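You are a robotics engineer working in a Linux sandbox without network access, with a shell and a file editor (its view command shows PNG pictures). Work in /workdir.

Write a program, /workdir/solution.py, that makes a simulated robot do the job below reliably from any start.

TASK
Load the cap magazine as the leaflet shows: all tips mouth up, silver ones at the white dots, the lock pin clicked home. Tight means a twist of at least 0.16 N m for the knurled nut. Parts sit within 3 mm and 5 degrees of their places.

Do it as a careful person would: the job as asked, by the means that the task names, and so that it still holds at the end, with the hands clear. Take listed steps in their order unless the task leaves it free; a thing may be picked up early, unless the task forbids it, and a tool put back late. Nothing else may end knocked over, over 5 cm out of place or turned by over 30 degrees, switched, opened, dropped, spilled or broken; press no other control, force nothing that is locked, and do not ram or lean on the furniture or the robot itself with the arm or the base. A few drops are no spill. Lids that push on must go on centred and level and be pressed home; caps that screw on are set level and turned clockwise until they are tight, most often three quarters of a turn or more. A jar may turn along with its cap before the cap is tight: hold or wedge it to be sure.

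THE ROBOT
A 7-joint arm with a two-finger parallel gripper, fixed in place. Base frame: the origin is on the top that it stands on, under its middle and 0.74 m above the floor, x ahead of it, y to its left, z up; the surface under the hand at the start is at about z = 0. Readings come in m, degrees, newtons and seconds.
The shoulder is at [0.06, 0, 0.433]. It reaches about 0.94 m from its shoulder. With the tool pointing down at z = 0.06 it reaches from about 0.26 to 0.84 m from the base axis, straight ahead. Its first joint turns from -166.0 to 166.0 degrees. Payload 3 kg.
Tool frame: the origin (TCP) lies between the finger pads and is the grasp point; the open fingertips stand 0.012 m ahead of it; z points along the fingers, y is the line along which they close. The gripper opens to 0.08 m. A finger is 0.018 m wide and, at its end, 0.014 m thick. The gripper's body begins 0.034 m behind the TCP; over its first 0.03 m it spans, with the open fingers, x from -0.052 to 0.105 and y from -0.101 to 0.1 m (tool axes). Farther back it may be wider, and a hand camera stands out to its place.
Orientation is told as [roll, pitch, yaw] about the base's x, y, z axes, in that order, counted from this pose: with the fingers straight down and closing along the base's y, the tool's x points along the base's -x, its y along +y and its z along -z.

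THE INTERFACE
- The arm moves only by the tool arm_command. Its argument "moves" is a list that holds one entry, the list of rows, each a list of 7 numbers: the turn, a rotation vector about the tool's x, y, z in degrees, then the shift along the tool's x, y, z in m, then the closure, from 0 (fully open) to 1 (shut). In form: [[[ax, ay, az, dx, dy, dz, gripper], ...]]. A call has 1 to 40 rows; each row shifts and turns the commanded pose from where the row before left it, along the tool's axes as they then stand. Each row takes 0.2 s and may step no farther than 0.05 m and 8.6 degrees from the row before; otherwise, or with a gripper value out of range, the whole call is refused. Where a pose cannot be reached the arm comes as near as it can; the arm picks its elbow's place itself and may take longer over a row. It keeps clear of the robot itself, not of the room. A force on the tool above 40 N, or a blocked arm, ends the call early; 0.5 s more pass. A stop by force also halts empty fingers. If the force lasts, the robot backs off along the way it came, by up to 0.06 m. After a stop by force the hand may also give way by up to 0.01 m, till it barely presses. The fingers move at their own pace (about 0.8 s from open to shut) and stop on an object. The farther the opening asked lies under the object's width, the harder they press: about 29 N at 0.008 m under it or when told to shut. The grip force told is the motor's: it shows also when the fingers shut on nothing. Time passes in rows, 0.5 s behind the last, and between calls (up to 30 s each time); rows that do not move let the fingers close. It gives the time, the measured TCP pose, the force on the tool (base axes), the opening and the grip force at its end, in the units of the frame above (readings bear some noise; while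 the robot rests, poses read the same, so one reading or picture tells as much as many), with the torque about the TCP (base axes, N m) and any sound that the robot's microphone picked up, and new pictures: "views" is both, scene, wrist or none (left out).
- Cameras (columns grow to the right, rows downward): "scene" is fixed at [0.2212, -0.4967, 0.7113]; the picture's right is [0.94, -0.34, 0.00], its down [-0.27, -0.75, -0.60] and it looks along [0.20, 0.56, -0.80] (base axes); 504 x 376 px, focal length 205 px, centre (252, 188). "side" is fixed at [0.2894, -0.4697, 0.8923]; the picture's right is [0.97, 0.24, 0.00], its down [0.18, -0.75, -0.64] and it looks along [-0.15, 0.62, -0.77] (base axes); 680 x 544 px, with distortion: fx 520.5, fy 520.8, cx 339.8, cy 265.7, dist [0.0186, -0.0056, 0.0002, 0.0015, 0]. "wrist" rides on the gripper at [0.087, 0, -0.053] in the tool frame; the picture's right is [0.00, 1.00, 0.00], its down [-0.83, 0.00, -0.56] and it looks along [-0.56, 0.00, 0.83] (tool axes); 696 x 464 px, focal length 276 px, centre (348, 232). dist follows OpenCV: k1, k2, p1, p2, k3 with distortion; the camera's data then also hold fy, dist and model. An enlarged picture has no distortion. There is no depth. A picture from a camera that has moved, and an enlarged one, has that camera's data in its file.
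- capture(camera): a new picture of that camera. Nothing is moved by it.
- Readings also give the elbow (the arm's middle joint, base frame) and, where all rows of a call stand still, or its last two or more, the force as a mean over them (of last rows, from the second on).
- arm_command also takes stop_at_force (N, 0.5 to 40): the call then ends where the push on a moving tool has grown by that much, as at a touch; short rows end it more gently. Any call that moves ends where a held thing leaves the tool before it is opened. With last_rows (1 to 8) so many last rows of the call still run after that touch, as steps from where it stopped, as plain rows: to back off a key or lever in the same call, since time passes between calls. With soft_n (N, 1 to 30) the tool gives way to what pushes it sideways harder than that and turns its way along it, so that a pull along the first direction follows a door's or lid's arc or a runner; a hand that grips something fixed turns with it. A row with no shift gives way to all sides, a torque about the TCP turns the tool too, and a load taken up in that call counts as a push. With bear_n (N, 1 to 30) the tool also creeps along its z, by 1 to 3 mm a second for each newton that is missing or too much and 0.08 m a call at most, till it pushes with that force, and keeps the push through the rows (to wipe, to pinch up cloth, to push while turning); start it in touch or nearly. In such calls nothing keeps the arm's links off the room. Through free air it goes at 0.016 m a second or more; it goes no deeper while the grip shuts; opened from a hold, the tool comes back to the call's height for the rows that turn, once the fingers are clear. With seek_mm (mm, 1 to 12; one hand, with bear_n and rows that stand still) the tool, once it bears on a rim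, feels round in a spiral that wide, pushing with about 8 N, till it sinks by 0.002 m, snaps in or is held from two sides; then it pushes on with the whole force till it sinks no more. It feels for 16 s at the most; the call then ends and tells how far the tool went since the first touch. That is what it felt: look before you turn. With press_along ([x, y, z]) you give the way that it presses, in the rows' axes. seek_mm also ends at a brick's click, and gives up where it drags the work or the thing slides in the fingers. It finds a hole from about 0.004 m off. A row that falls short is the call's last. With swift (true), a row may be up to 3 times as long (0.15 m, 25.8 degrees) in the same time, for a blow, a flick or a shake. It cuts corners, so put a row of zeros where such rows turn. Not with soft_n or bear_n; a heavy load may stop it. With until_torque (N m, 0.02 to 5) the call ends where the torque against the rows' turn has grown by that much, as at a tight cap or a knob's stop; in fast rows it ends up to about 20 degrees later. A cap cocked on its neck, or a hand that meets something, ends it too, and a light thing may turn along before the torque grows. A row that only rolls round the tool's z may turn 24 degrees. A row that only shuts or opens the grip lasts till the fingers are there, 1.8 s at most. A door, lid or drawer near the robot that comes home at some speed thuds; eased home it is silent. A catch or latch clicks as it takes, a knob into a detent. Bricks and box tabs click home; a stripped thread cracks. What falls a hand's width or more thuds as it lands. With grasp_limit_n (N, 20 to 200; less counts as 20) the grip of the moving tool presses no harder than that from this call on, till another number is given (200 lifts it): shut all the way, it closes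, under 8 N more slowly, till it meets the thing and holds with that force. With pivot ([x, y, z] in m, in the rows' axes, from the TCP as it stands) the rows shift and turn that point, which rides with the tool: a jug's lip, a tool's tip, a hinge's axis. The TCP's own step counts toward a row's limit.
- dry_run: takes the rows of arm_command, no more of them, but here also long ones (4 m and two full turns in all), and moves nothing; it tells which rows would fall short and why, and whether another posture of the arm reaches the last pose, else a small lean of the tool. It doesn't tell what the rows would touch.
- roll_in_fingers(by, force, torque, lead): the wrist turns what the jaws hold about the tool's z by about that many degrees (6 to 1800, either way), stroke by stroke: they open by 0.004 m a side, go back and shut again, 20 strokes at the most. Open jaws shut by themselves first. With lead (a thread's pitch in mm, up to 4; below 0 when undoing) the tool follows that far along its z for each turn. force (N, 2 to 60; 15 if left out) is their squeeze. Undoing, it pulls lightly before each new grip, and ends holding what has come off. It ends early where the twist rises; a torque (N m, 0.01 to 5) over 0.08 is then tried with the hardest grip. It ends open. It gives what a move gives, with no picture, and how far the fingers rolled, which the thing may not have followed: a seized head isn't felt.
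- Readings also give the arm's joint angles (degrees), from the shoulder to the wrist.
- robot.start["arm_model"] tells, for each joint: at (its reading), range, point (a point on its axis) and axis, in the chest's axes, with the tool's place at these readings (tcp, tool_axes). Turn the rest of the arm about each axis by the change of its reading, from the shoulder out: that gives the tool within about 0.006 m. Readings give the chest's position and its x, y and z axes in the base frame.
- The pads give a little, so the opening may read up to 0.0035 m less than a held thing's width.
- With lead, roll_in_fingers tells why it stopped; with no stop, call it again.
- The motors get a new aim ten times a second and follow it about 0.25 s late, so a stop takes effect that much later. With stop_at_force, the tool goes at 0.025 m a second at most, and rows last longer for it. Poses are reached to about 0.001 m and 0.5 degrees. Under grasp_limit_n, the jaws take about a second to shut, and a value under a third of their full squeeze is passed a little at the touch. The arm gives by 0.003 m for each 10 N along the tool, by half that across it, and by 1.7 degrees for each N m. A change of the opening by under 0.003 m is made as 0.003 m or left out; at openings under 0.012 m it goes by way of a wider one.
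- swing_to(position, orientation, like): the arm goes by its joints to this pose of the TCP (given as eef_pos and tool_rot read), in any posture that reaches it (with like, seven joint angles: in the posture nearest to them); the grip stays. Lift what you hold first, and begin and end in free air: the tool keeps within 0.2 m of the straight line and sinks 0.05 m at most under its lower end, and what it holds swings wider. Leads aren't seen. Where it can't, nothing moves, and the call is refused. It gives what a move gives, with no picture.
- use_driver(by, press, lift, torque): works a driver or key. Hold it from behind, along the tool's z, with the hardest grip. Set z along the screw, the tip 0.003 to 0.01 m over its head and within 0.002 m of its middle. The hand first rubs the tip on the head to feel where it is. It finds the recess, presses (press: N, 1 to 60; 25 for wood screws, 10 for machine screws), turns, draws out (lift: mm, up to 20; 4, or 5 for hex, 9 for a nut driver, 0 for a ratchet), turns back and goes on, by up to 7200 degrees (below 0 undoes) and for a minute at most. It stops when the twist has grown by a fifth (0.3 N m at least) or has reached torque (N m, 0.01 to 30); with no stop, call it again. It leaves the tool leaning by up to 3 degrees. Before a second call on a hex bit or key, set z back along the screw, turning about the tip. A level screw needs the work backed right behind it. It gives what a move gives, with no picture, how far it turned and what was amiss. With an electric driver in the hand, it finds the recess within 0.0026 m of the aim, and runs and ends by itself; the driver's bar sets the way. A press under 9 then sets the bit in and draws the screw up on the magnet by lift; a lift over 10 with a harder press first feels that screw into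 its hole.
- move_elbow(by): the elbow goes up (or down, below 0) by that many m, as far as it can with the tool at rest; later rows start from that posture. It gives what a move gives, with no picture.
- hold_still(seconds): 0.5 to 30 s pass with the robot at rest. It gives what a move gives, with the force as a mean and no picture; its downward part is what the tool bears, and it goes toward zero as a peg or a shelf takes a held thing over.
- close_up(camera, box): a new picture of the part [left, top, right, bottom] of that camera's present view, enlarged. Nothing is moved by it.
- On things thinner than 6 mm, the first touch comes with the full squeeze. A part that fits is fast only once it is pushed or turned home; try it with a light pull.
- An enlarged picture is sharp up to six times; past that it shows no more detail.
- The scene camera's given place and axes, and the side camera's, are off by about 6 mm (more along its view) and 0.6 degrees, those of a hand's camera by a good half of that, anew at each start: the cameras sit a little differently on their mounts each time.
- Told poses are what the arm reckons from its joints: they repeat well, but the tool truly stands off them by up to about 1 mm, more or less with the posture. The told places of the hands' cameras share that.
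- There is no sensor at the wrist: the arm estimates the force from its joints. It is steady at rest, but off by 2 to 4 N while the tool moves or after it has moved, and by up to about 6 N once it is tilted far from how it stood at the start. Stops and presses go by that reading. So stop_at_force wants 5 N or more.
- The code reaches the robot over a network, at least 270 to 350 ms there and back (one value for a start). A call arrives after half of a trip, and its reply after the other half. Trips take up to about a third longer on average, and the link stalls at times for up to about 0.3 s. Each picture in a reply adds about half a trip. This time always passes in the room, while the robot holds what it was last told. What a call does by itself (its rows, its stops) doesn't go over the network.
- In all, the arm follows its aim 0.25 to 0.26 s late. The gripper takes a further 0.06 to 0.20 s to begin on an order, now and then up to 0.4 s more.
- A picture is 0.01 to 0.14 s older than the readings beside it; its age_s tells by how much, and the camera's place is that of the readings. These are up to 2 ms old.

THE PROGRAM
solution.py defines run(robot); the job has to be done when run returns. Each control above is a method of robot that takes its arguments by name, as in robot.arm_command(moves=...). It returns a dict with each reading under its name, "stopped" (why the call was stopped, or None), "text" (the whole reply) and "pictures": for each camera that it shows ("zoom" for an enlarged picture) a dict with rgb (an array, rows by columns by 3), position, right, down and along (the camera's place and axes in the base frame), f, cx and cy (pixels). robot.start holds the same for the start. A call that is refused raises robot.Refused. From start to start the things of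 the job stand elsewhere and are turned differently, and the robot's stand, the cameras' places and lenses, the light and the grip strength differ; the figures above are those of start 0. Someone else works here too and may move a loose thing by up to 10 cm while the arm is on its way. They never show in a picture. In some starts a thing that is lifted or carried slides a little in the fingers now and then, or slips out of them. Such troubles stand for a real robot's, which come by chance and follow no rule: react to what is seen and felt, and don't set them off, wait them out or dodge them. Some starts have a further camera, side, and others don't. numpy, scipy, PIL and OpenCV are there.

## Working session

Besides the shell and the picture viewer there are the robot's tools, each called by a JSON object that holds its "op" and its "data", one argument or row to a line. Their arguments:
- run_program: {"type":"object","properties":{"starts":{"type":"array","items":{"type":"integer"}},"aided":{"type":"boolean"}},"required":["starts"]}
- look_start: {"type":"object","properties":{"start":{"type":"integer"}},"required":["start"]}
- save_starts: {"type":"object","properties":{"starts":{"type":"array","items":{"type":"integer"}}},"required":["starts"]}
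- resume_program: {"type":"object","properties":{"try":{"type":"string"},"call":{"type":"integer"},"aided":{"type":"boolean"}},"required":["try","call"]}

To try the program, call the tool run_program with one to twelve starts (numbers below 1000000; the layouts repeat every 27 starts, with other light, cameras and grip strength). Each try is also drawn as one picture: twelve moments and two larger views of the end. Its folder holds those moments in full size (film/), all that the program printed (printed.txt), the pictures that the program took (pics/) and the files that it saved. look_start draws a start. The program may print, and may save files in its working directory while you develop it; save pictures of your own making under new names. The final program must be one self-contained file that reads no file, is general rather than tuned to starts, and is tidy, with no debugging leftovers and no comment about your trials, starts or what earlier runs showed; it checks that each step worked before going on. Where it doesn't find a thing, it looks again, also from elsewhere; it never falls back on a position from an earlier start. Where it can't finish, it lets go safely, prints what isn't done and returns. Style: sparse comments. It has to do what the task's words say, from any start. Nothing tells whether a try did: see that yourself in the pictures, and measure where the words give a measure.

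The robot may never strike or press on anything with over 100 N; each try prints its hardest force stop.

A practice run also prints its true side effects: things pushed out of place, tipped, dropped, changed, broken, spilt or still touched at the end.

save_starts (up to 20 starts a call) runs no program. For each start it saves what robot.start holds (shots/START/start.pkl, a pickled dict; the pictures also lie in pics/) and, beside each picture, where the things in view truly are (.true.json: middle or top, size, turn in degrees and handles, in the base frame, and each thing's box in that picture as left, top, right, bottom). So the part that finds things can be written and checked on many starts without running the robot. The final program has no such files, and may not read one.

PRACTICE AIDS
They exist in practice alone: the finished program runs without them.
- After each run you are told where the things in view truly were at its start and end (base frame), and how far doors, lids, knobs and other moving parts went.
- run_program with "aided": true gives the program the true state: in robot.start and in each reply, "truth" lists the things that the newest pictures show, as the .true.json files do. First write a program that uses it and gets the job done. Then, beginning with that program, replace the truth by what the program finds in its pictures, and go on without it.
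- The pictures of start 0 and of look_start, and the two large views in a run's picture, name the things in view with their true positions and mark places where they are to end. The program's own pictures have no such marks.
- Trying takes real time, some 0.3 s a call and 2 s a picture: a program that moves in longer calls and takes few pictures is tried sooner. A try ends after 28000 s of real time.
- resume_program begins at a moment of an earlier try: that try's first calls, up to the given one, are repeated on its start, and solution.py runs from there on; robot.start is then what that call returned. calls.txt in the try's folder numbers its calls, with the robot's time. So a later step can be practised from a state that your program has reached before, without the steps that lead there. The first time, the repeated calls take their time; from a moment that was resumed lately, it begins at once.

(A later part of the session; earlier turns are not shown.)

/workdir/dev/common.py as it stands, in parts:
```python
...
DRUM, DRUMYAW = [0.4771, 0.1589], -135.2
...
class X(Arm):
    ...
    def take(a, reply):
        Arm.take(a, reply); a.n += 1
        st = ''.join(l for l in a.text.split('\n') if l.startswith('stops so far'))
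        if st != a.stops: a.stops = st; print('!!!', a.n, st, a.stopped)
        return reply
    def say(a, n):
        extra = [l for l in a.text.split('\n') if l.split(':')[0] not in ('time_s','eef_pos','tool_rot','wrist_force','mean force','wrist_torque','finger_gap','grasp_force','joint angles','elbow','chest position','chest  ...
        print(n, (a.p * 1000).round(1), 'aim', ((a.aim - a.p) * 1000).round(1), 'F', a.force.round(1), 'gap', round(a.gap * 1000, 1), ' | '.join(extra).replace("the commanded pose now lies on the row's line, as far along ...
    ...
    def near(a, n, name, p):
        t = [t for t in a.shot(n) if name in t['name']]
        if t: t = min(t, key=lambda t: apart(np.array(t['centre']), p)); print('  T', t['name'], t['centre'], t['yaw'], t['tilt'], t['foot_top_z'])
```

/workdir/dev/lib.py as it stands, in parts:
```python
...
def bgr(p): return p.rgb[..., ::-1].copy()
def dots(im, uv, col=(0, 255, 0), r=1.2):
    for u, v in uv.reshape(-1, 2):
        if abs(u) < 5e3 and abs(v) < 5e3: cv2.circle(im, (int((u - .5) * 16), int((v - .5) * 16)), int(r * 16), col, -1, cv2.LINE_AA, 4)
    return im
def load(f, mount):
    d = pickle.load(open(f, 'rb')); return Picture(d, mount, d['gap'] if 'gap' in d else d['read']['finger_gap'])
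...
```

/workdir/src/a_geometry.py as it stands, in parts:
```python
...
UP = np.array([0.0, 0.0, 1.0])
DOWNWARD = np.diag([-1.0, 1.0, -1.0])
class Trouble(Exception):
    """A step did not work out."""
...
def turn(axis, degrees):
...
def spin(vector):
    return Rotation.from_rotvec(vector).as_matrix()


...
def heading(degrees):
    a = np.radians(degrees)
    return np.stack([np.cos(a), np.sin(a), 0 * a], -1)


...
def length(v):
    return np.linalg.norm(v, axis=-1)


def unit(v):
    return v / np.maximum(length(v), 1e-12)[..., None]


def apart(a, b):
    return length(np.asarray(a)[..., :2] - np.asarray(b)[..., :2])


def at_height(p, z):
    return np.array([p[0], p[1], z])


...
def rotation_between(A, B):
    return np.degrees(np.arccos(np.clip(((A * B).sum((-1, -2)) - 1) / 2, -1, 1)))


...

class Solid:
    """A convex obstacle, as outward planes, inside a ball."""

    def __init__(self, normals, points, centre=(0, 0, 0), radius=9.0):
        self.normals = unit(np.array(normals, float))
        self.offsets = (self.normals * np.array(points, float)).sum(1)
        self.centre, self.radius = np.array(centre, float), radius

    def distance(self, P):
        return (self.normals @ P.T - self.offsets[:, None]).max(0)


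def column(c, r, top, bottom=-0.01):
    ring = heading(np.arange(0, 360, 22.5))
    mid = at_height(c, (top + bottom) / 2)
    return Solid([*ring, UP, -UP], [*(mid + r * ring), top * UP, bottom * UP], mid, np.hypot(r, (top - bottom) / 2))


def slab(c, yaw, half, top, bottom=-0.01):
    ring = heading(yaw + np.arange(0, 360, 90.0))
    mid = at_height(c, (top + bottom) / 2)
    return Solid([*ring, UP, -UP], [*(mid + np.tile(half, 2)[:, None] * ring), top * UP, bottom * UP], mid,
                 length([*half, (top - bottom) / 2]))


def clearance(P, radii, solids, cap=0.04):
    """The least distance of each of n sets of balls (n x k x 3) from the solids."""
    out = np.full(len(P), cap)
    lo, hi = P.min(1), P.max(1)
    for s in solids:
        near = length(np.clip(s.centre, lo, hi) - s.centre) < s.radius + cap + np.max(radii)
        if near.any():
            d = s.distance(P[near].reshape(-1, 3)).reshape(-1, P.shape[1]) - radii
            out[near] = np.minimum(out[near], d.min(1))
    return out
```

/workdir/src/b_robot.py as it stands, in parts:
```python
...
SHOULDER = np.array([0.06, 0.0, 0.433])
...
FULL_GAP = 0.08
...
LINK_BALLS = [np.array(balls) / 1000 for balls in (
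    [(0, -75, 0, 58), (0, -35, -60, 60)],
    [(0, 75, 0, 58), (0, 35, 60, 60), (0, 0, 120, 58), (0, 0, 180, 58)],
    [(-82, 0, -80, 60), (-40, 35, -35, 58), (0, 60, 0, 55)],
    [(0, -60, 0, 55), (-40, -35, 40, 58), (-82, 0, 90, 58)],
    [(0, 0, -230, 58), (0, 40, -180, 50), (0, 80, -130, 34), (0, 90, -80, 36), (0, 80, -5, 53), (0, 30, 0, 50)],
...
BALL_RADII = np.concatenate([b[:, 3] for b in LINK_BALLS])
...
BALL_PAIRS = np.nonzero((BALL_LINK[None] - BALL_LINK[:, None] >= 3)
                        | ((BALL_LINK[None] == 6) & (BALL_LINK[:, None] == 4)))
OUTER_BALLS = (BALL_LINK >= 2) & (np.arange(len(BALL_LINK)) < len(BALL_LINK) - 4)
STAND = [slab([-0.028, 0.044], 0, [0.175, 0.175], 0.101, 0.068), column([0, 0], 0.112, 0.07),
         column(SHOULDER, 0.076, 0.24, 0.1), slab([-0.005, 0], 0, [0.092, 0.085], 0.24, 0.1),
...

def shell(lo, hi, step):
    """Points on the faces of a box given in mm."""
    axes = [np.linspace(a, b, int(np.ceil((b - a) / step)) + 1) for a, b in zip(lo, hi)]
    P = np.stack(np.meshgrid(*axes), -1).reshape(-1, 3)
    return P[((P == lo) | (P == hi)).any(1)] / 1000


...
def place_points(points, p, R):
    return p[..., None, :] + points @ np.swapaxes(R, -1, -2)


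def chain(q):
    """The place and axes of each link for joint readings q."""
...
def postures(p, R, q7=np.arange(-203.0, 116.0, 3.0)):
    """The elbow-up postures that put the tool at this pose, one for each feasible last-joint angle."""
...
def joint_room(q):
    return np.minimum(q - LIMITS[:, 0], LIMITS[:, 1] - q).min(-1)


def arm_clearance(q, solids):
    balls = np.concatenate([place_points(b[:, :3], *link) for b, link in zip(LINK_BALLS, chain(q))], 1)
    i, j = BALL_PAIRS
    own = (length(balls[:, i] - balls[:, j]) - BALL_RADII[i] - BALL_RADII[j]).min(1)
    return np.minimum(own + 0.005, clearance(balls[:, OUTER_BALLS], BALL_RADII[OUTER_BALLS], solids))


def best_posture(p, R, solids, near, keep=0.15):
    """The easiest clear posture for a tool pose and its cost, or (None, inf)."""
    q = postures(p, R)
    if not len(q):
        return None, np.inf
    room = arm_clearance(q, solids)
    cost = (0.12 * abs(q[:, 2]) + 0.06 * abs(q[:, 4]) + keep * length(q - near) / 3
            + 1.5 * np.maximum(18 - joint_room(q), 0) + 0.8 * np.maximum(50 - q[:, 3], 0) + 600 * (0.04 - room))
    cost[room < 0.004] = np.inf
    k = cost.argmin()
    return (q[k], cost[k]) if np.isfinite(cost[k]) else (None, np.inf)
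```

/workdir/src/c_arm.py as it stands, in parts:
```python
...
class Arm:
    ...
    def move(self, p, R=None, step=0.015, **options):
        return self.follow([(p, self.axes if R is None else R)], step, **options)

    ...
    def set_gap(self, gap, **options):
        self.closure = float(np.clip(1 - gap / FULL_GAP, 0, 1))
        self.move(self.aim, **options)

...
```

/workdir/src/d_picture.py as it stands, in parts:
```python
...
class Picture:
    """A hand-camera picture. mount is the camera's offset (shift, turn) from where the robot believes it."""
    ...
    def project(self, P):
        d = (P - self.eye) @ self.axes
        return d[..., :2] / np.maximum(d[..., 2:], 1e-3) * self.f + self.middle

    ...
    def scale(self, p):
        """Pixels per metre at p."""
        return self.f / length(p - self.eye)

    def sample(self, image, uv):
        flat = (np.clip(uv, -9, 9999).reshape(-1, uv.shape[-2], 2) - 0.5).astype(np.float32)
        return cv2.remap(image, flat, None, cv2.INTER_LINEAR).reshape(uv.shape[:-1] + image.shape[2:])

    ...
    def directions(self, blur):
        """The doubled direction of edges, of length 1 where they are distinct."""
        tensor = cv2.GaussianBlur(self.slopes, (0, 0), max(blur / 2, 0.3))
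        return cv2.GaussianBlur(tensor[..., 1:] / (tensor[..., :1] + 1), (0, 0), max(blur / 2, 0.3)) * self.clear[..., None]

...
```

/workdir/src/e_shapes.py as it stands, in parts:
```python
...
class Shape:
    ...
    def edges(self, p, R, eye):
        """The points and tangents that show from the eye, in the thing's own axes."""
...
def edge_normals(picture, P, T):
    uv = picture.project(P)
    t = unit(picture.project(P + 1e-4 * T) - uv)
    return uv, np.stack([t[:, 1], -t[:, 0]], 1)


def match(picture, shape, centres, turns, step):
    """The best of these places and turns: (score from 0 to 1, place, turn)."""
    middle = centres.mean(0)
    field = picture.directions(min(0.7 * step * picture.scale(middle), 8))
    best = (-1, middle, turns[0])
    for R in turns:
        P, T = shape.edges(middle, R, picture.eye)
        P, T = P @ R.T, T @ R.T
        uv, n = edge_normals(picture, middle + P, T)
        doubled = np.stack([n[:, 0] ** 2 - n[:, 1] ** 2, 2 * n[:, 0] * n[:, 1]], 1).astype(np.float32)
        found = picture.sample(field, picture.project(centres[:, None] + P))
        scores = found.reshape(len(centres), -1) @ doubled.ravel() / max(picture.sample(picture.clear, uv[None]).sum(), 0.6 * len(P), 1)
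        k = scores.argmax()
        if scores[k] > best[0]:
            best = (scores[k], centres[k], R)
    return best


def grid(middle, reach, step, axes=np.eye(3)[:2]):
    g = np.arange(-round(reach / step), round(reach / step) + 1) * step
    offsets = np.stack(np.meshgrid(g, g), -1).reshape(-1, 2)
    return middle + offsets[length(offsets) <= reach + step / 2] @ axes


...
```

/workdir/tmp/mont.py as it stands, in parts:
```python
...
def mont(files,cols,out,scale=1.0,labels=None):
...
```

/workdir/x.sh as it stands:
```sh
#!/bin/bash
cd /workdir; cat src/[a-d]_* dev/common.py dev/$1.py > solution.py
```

View /workdir/tmp/m.png

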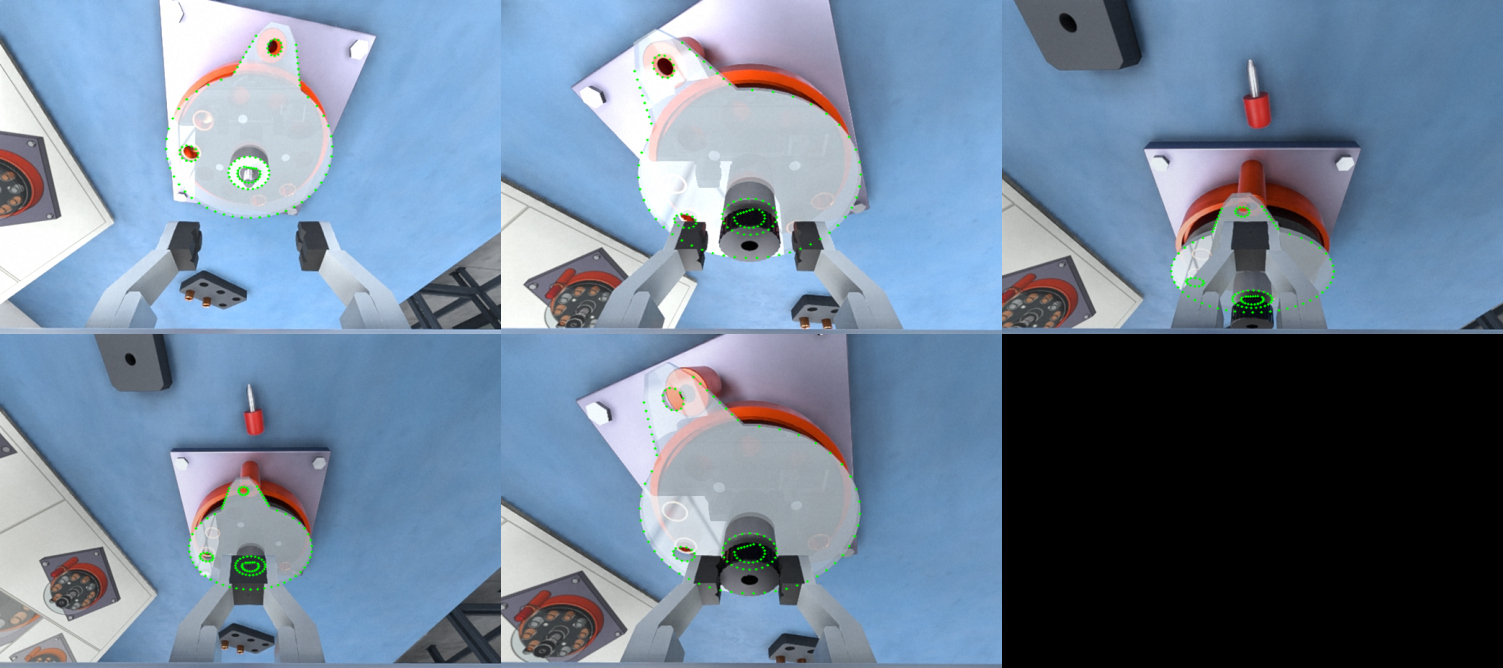

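```bash
cd /workdir; grep -n -B1 -A1 " 489.0 s" runs/020_start1/calls.txt; cat > dev/e11.py <<'E'
def run(robot):
    a = X(robot); a.closure = 1.0
    C = np.array([*DRUM, 0]); post = C + 0.08 * heading(DRUMYAW)
    a.take(robot.arm_command(moves=[[[0] * 6 + [1]] * 3], bear_n=12, seek_mm=3, press_along=(a.R.T @ -UP).tolist())); a.say('seek'); a.aim, a.axes = a.p, a.R
    a.near('pin4', 'lock pin', a.p); a.near('pin4', 'cover', a.p)
    for f in (10, 20, 30):
        a.move(at_height(a.aim, 0.064), step=0.001, stop_at_force=f); a.say(f'press {f}'); a.near('pin7', 'lock pin', a.p)
    a.move(a.aim + 0.003 * UP, step=0.001, stop_at_force=5); a.say('pull'); a.near('pin7', 'lock pin', a.p)
    a.set_gap(0.025); a.move(a.aim + 0.05 * UP); a.near('pin8', 'lock pin', a.p); a.near('pin8', 'cover', a.p)
E
./x.sh e11
```

```text
204-204 486.8 s capture
205:205 489.0 s arm_command
206-206 489.3 s capture
```

{"op": "resume_program", "data": {
  "try": "020_start1",
  "call": 206,
  "aided": true
}}

```text
start 1: the program ran to its end; ended at 509 s after 15 calls; force stops 0; side effects: none; picture: runs/022_start1/film.png
truly, at the start (base frame, m): pocket wheel middle [0.405, 0.374, 0.013], turned 170.0 degrees; copper tip middle [0.559, 0.486, 0.012], turned -95.0 degrees; copper tip middle [0.485, 0.487, 0.012], turned 52.0 degrees; copper tip middle [0.573, 0.352, 0.012], turned -121.0 degrees; copper tip middle [0.744, 0.39, 0.016], turned -171.0 degrees; copper tip middle [0.583, 0.416, 0.012], turned -8.0 degrees; copper tip middle [0.75, 0.351, 0.016], turned -171.0 degrees; silver tip middle [0.16, -0.073, 0.012], turned 50.0 degrees; silver tip middle [0.208, -0.028, 0.016], turned -124.0 degrees; silver tip middle [0.246, -0.25, 0.012], turned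 -111.0 degrees; silver tip middle [0.242, -0.05, 0.016], turned -124.0 degrees; drum cover middle [0.298, 0.071, 0.009], turned 150.0 degrees; knurled nut middle [0.665, 0.25, 0.008], turned -55.0 degrees; lock pin middle [0.373, -0.102, 0.008], turned -104.0 degrees; pin block middle [0.417, -0.021, 0.011], turned -135.0 degrees; leaflet middle [0.671, -0.069, 0.133], turned -124.0 degrees
truly, at the end (base frame, m): pocket wheel middle [0.477, 0.16, 0.039], turned -133.0 degrees; copper tip middle [0.485, 0.113, 0.038], turned -126.0 degrees; copper tip middle [0.511, 0.127, 0.038], turned 57.0 degrees; copper tip middle [0.498, 0.202, 0.038], turned 172.0 degrees; copper tip middle [0.744, 0.39, 0.016], turned -171.0 degrees; copper tip middle [0.468, 0.206, 0.038], turned -39.0 degrees; copper tip middle [0.75, 0.351, 0.016], turned -171.0 degrees; silver tip middle [0.16, -0.073, 0.012], turned 50.0 degrees; silver tip middle [0.208, -0.028, 0.016], turned -124.0 degrees; silver tip middle [0.246, -0.25, 0.012], turned -111.0 degrees; silver tip middle [0.242, -0.05, 0.016], turned -124.0 degrees; drum cover middle [0.467, 0.149, 0.06], turned -136.0 degrees; knurled nut middle [0.477, 0.159, 0.077], turned -52.0 degrees; lock pin middle [0.421, 0.103, 0.054], turned -165.0 degrees; pin block middle [0.417, -0.021, 0.011], turned -135.0 degrees; coated tip block middle [0.214, -0.056, 0.008], turned -124.0 degrees
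seek [413.8 103.2  76.6] aim [ 0.  -0.5  8.9] F [-0.3 -1.9 -0.1] gap 14.6 out of reach, approached as far as the arm can: row 3 (row 3: joint 2, 5 at its end (1 is at the shoulder); short by 0.0 m and 0.0 degrees) | the tool went since the first touch: [-0.0002, 0.0003, -0.0067] | stopped in row 3: it sank and bears again, or is held from two sides; the commanded pose is now the measured one time_s: 493.0
  T lock pin [0.42, 0.103, 0.061] -165.0 1 [0.042, 0.081]
  T drum cover [0.467, 0.149, 0.06] -136.0 0 [0.051, 0.069]
press 10 [413.5 103.4  75.5] aim [ 0.3 -0.2  0. ] F [-1.3 -1.  -0.2] gap 14.6 stopped in row 8: FORCE;  time_s: 496.6
  T lock pin [0.42, 0.103, 0.06] -165.0 1 [0.041, 0.08]
press 20 [413.7 103.6  69.2] aim [ 0.1 -0.4 -5.2] F [-1.9 -0.7 11.9] gap 14.6 heard: snap time_s: 500.5
  T lock pin [0.421, 0.103, 0.054] -165.0 1 [0.034, 0.074]
press 30 [413.7 103.6  69.2] aim [ 0.1 -0.4 -5.2] F [-1.8 -0.7 11.8] gap 14.6  time_s: 502.1
  T lock pin [0.421, 0.103, 0.054] -165.0 1 [0.034, 0.074]
pull [413.7 103.6  69.2] aim [ 0.1 -0.4 -2.2] F [-1.8 -2.5  4.3] gap 14.6  time_s: 504.3
  T lock pin [0.421, 0.103, 0.054] -165.0 1 [0.034, 0.074]
  T lock pin [0.421, 0.103, 0.054] -165.0 0 [0.035, 0.074]
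  T drum cover [0.467, 0.149, 0.06] -136.0 0 [0.05, 0.07]
```

```bash
cd /workdir
python3 - <<'E'
s=open('/workdir/src/a_geometry.py').read()
a=s.index('class Solid:')
s=s[:a]+'''class Solid:
    """A convex obstacle, given by its outward planes and its corners."""

    def __init__(self, normals, corners):
        self.normals, self.corners = unit(np.array(normals, float)), np.array(corners, float)
        self.offsets = (self.normals @ self.corners.T).max(1)
        self.low, self.high = self.corners.min(0), self.corners.max(0)

    def distance(self, P):
        return (self.normals @ P.T - self.offsets[:, None]).max(0)

    def placed(self, p, R):
        return Solid(self.normals @ R.T, p + self.corners @ R.T)


def prism(outline, normals, bottom, top):
    return Solid([*normals, UP, -UP], [at_height(c, z) for c in outline for z in (bottom, top)])


def column(r, bottom, top, at=(0, 0)):
    around = heading(np.arange(0, 360, 22.5))
    return prism(at_height(at, 0) + r * around, around, bottom, top)


def slab(x, y, bottom, top, at=(0, 0)):
    outline = [(at[0] + i * x, at[1] + j * y) for i in (-1, 1) for j in (-1, 1)]
    return prism(outline, heading(np.arange(0, 360, 90.0)), bottom, top)


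def clearance(P, solids, radii=0.0, cap=0.04):
    """The least distance of each of n sets of points or balls (n x k x 3) from the solids."""
    out = np.full(len(P), cap)
    low, high = P.min(1) - cap - np.max(radii), P.max(1) + cap + np.max(radii)
    for s in solids:
        near = ((low < s.high) & (high > s.low)).all(1)
        if near.any():
            d = s.distance(P[near].reshape(-1, 3)).reshape(-1, P.shape[1]) - radii
            out[near] = np.minimum(out[near], d.min(1))
    return out


'''
open('/workdir/src/a_geometry.py','w').write(s)
s=open('/workdir/src/b_robot.py').read()
a=s.index('STAND = ['); b=s.index('def shell')
s=s[:a]+'''STAND = [slab(0.175, 0.175, 0.068, 0.101, (-0.028, 0.044)), column(0.112, 0, 0.07), column(0.076, 0.1, 0.24, SHOULDER),
         slab(0.092, 0.085, 0.1, 0.24, (-0.005, 0)), column(0.06, 0.24, 0.49, SHOULDER), column(0.04, 0.1, 1.5, (-0.17, 0.175))]
TABLE = slab(2, 2, -0.1, 0)
LEVERS = np.array([0.6, 0.65, 0.5, 0.5, 0.25, 0.25, 0.12]) * np.pi / 180


'''+s[b:]
a=s.index('def arm_clearance')
s=s[:a]+'''def arm_clearance(q, solids):
    """How far each posture keeps from the arm itself and from the solids."""
    balls = np.concatenate([place_points(b[:, :3], *link) for b, link in zip(LINK_BALLS, chain(q))], 1)
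    i, j = BALL_PAIRS
    own = (length(balls[:, i] - balls[:, j]) - BALL_RADII[i] - BALL_RADII[j]).min(1)
    return own, clearance(balls[:, OUTER_BALLS], solids, BALL_RADII[OUTER_BALLS])


def best_posture(p, R, solids, near, keep=0.05):
    """The easiest clear posture for a tool pose and its cost, or (None, inf)."""
    q = postures(p, R)
    if not len(q):
        return None, np.inf
    own, room = arm_clearance(q, solids)
    room = np.minimum(own + 0.005, room)
    cost = (0.12 * abs(q[:, 2]) + 0.06 * abs(q[:, 4]) + keep * length(q - near)
            + 1.5 * np.maximum(18 - joint_room(q), 0) + 0.8 * np.maximum(55 - q[:, 3], 0) + 600 * (0.04 - room))
    cost[room < 0.004] = np.inf
    k = cost.argmin()
    return (q[k], cost[k]) if np.isfinite(cost[k]) else (None, np.inf)


def route(start, goal, points, solids, rng):
    """Postures from start to goal, joined by straight joint moves that keep the arm and the tool's points clear."""
    def state(q):
        p, R = chain(q)[-1]
        own, room = arm_clearance(q, solids)
        return p, own, np.minimum(room, clearance(place_points(points, p, R), solids))

    ends, own_at_ends, room_at_ends = state(np.array([start, goal]))

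    def clear(q):
        p, own, room = state(q)
        need = (room_at_ends - 0.002 + 0.15 * length(p[:, None] - ends)).min(1)
        return (room > np.minimum(need, 0.02)) & (own > min(0, own_at_ends.min()) - 0.001)

    def passable(a, b):
        q = np.linspace(a, b, int(abs(b - a) @ LEVERS / 0.012) + 3)[1:-1]
        return clear(q[len(q) % 5 // 2::5]).all() and clear(q).all()

    if passable(start, goal):
        return [goal]
    vias = [best_posture(p + h * UP, R, solids, q, 0.5)[0]
            for q in (start, goal) for p, R in [chain(q)[-1]] for h in (0.04, 0.1, 0.18, 0.3)]
    scattered = (start + rng.uniform(-0.1, 1.1, (400, 1)) * (goal - start) + [0, -8, 0, -12, 0, 0, 0]
                 + rng.normal(size=(400, 7)) * rng.uniform(0.2, 1, (400, 1)) * [25, 20, 20, 25, 30, 25, 40])
    vias = np.vstack([q for q in vias if q is not None] + [scattered[joint_room(scattered) > 3]])
    nodes = np.vstack([start, goal, vias[clear(vias)][:90]])
    cost = length((nodes[:, None] - nodes) * LEVERS) + 0.15
    queue, came_from = [(0, 0, 0, 0)], {}
    for _ in range(2500):
        if not queue:
            break
        _, spent, node, parent = heapq.heappop(queue)
        if node in came_from or (node and not passable(nodes[parent], nodes[node])):
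            continue
        came_from[node] = parent
        if node == 1:
            way = [1]
            while came_from[way[-1]]:
                way.append(came_from[way[-1]])
            return list(nodes[way[::-1]])
        for k in range(1, len(nodes)):
            if k not in came_from:
                heapq.heappush(queue, (spent + cost[node, k] + 1.3 * cost[k, 1] * (k != 1), spent + cost[node, k], k, node))
    raise Trouble('no clear way for the arm')


'''
open('/workdir/src/b_robot.py','w').write(s)
E
cat > src/c_arm.py <<'E'
# ---------------------------------------------------------------- moving

class Arm:
    """Keeps the readings and the commanded pose (aim, axes), from which all rows are counted."""

    def __init__(self, robot):
        self.robot = robot
        self.take(robot.start)
        self.aim, self.axes = self.p, self.R
        self.closure = float(np.clip(1 - self.gap / FULL_GAP, 0, 1))

    def take(self, reply):
        self.p = np.array(reply['eef_pos'], float)
        self.R = Rotation.from_euler('xyz', reply['tool_rot'], degrees=True).as_matrix() @ DOWNWARD
        self.q = np.array(reply['joint angles'], float)
        self.gap = reply['finger_gap']
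        self.stopped = reply['stopped']
        self.text = reply['text']

    def rows(self, way, step):
        poses, rows = [(self.aim, self.axes)], []
        for goal, axes in way:
            p, R = poses[-1]
            vector = Rotation.from_matrix(R.T @ axes).as_rotvec()
            n = int(max(1, np.ceil(length(goal - p) / step), np.ceil(np.degrees(length(vector)) / 6)))
            for i in range(1, n + 1):
                shift = poses[-1][1].T @ (goal - p) / n
                rows.append([*np.degrees(vector / n).tolist(), *shift.tolist(), self.closure])
                poses.append((p + (goal - p) * i / n, R @ spin(vector * i / n)))
        return poses, rows

    def follow(self, way, step=0.012, **options):
        """Straight moves through poses; False if the arm was stopped."""
        poses, rows = self.rows(way, step)
        for first in range(0, len(rows), 40):
            self.take(self.robot.arm_command(moves=[rows[first:first + 40]], **options))
            if self.stopped:
                row = re.search(r'row (\d+)', self.stopped)
                k = min(first + (int(row[1]) if row else 1), len(rows))
                (start, _), (end, self.axes) = poses[k - 1], poses[k]
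                self.aim = start + unit(end - start) * ((self.p - start) @ unit(end - start))
                if 'measured' in self.stopped or length(self.aim - self.p) > 0.003 or rotation_between(self.axes, self.R) > 1.5:
                    self.aim, self.axes = self.p, self.R
                return False
        self.aim, self.axes = poses[-1]
        return True

    def move(self, p, R=None, step=0.012, **options):
        return self.follow([(p, self.axes if R is None else R)], step, **options)

    def feel(self, p, force=7, step=0.004):
        """Moves on to p until it touches something; True if it got there."""
        for _ in range(4):
            before = self.p
            if self.move(p, step=step, stop_at_force=force):
                return length(self.p - p) < 0.008
            if length(self.p - before) < 0.001:
                break
        return False

    def seek(self, force, width):
        """Bears down and feels round for a hole."""
        self.take(self.robot.arm_command(moves=[[[0] * 6 + [self.closure]] * 3], bear_n=force, seek_mm=width,
                                         press_along=(self.R.T @ -UP).tolist()))
        self.aim, self.axes = self.p, self.R

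    def reaches(self, way):
        return 'would fall short' not in self.robot.dry_run(moves=[self.rows(way, 0.02)[1]])['text']

    def settle(self, p, R):
        """Takes out the small errors that friction leaves."""
        self.move(p, R)
        for _ in range(3):
            self.rest()
            if apart(p, self.p) < 0.0003 and rotation_between(R, self.R) < 0.4:
                break
            self.move(self.aim + p - self.p, R @ self.R.T @ self.axes)

    def swing(self, q, splits=2):
        """A straight joint move, in parts if it is long or refused."""
        start = self.q
        if abs(q - start).max() < 100:
            p, R = chain(q)[-1]
            angles = Rotation.from_matrix(R @ DOWNWARD).as_euler('xyz', degrees=True)
            try:
                self.take(self.robot.swing_to(position=p.tolist(), orientation=angles.tolist(), like=q.tolist()))
                self.aim, self.axes = (self.p, self.R) if self.stopped else (p, R)
                return not self.stopped
            except self.robot.Refused:
                if not splits:
                    return self.follow(list(zip(*chain(np.linspace(start, q, 7)[1:])[-1])), 0.03) and length(self.p - p) < 0.01
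                splits -= 1
        return self.swing((start + q) / 2, splits) and self.swing(q, splits)

    def set_gap(self, gap):
        closure = float(np.clip(1 - gap / FULL_GAP, 0, 1))
        if closure != self.closure:
            self.closure = closure
            if not self.move(self.aim):
                self.move(self.aim)

    def rest(self):
        self.take(self.robot.hold_still(seconds=0.5))


E
python3 - <<'E'
s=open('/workdir/src/e_shapes.py').read()
a=s.index('def match('); b=s.index('def grid(')
s=s[:a]+'''def match(picture, shape, centres, turns, step, pivot=np.zeros(3)):
    """The best of these turns and places for the shape's pivot: (score from 0 to 1, p, R)."""
    middle = centres.mean(0)
    field = picture.directions(min(0.7 * step * picture.scale(middle), 9))
    best = (-1, middle, turns[0])
    for R in turns:
        P, T = shape.edges(middle - R @ pivot, R, picture.eye)
        P, T = (P - pivot) @ R.T, T @ R.T
        uv, n = edge_normals(picture, middle + P, T)
        doubled = np.stack([n[:, 0] ** 2 - n[:, 1] ** 2, 2 * n[:, 0] * n[:, 1]], 1).astype(np.float32)
        found = picture.sample(field, picture.project(centres[:, None] + P)).reshape(len(centres), -1)
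        scores = found @ doubled.ravel() / max(picture.sample(picture.clear, uv[None]).sum(), 0.6 * len(P))
        k = scores.argmax()
        if scores[k] > best[0]:
            best = (scores[k], centres[k] - R @ pivot, R)
    return best


'''+s[b:]
open('/workdir/src/e_shapes.py','w').write(s)
E
cat > tmp/f5.py <<'E'
exec(open('/workdir/dev/lib.py').read())
L=[]
for s in (39,42,43,52):
    d=pickle.load(open(f'runs/011_start{s}/survey.pkl','rb'))['pics'][0]; p=Picture(d,np.zeros(6),d['gap']); t=[t for t in d['truth'] if t['name']=='leaflet'][0]
    R=turn(2,t['yaw']); c=at_height(t['centre'],0); im=bgr(p)
    for y,z,col in ((-.0965,0,(0,255,0)),(.0965,0,(255,0,0)),(.06,.265,(0,0,255)),(.0965,.265,(0,255,255))):
        dots(im,p.project(c+np.array([[x,y,z] for x in np.linspace(-.21,.21,15)])@R.T),col,2)
    L.append(im); print(t)
mont(L,2,'tmp/m.png',1)
E
python3 tmp/f5.py
```

```text
Traceback (most recent call last):
  File "/workdir/tmp/f5.py", line 4, in <module>
    d=pickle.load(open(f'runs/011_start{s}/survey.pkl','rb'))['pics'][0]; p=Picture(d,np.zeros(6),d['gap']); t=[t for t in d['truth'] if t['name']=='leaflet'][0]
                                                                                                               ~~~~~~~~~~~~~~~~~~~~~~~~~~~~~~~~~~~~~~~~~~~~~~~^^^
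IndexError: list index out of range
```

View /workdir/tmp/m.png

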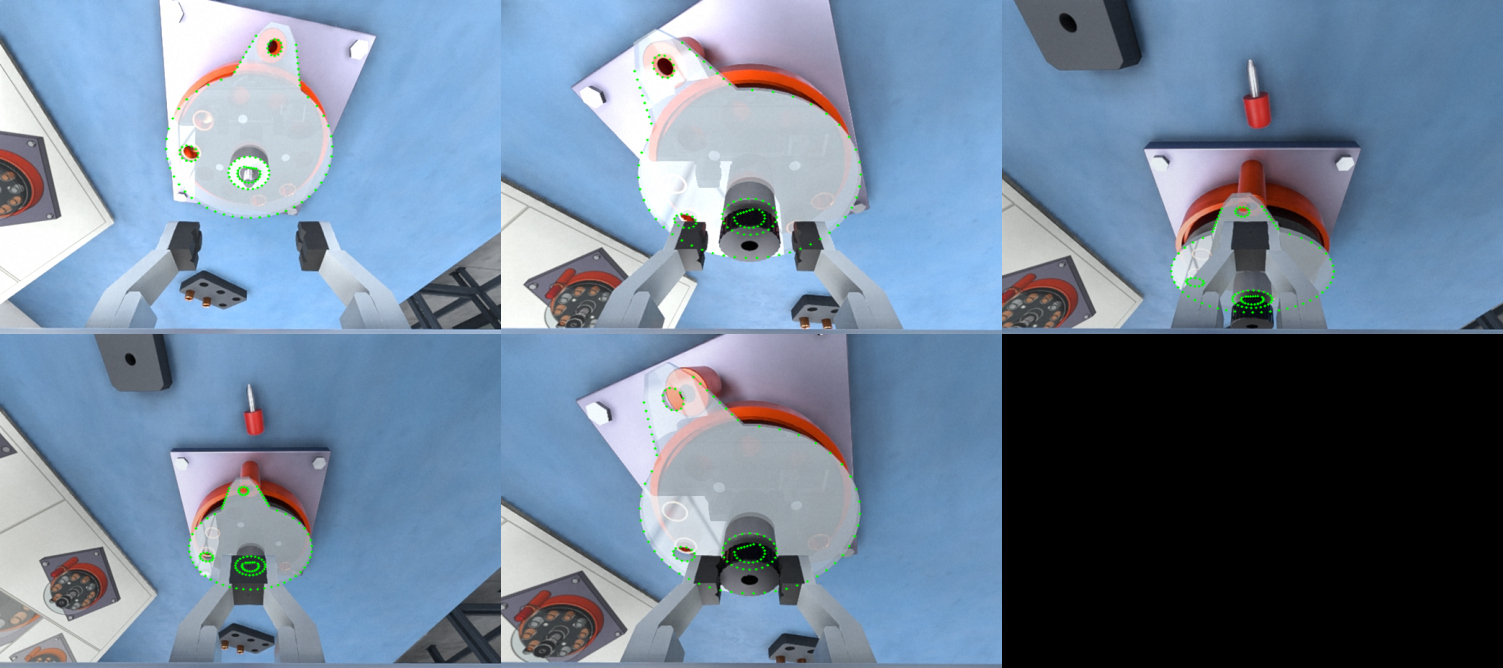

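```bash
cd /workdir; cat > dev/mklay.py <<'E'
import json,glob,pickle,numpy as np,re
LAY={}
def add(k,T):
    L=LAY.setdefault(k%27,[])
    for t in T:
        if not any(o['name']==t['name'] and (('tip' != t['name'][-3:]) or np.linalg.norm(np.subtract(o['centre'],t['centre']))<.008) for o in L): L.append({a:b for a,b in t.items() if a!='box'})
for f in glob.glob('shots/*/pics/*.true.json'): add(int(f.split('/')[1]),json.load(open(f))['things'])
for f in glob.glob('runs/011_start*/survey.pkl'):
    for p in pickle.load(open(f,'rb'))['pics']: add(int(re.search(r'start(\d+)',f)[1]),p['truth'])
for f in glob.glob('runs/*/truth0.pkl'): add(int(re.search(r'start(\d+)',f)[1]),pickle.load(open(f,'rb')))
pickle.dump(LAY,open('dev/layouts.pkl','wb'))
from collections import Counter
print({k:len(LAY[k]) for k in sorted(LAY)}); print(Counter((t['name'],tuple(t['size'])) for L in LAY.values() for t in L))
E
python3 dev/mklay.py; echo "LAY = pickle.load(open('/workdir/dev/layouts.pkl', 'rb'))" >> dev/lib.py; sed -i "s/t=\[t for t in d\['truth'\]/t=[t for t in LAY[s%27]/" tmp/f5.py; python3 tmp/f5.py
```

```text
{0: 16, 1: 16, 2: 17, 3: 14, 4: 14, 5: 15, 6: 17, 7: 16, 8: 16, 9: 16, 10: 16, 11: 16, 12: 18, 13: 18, 14: 16, 15: 17, 16: 18, 17: 14, 18: 14, 19: 14, 20: 17, 21: 16, 22: 14, 23: 17, 24: 16, 25: 17, 26: 16}
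Counter({('copper tip', (0.016, 0.016, 0.023)): 162, ('silver tip', (0.016, 0.016, 0.023)): 108, ('pocket wheel', (0.121, 0.121, 0.025)): 27, ('drum cover', (0.154, 0.127, 0.018)): 27, ('knurled nut', (0.031, 0.029, 0.016)): 27, ('lock pin', (0.016, 0.016, 0.039)): 27, ('leaflet', (0.42, 0.193, 0.265)): 19, ('pin block', (0.04, 0.04, 0.021)): 19, ('copper tip block', (0.072, 0.114, 0.015)): 12, ('coated tip block', (0.072, 0.074, 0.015)): 3})
{'name': 'leaflet', 'centre': [0.487, 0.403, 0.133], 'size': [0.42, 0.193, 0.265], 'yaw': -83.0, 'tilt': 0, 'foot_top_z': [0.0, 0.265]}
{'name': 'leaflet', 'centre': [0.556, 0.409, 0.133], 'size': [0.42, 0.193, 0.265], 'yaw': -100.0, 'tilt': 0, 'foot_top_z': [0.0, 0.265]}
{'name': 'leaflet', 'centre': [0.598, 0.382, 0.133], 'size': [0.42, 0.193, 0.265], 'yaw': -85.0, 'tilt': 0, 'foot_top_z': [0.0, 0.265]}
{'name': 'leaflet', 'centre': [0.55, -0.3, 0.133], 'size': [0.42, 0.193, 0.265], 'yaw': -133.0, 'tilt': 0, 'foot_top_z': [0.0, 0.265]}
```

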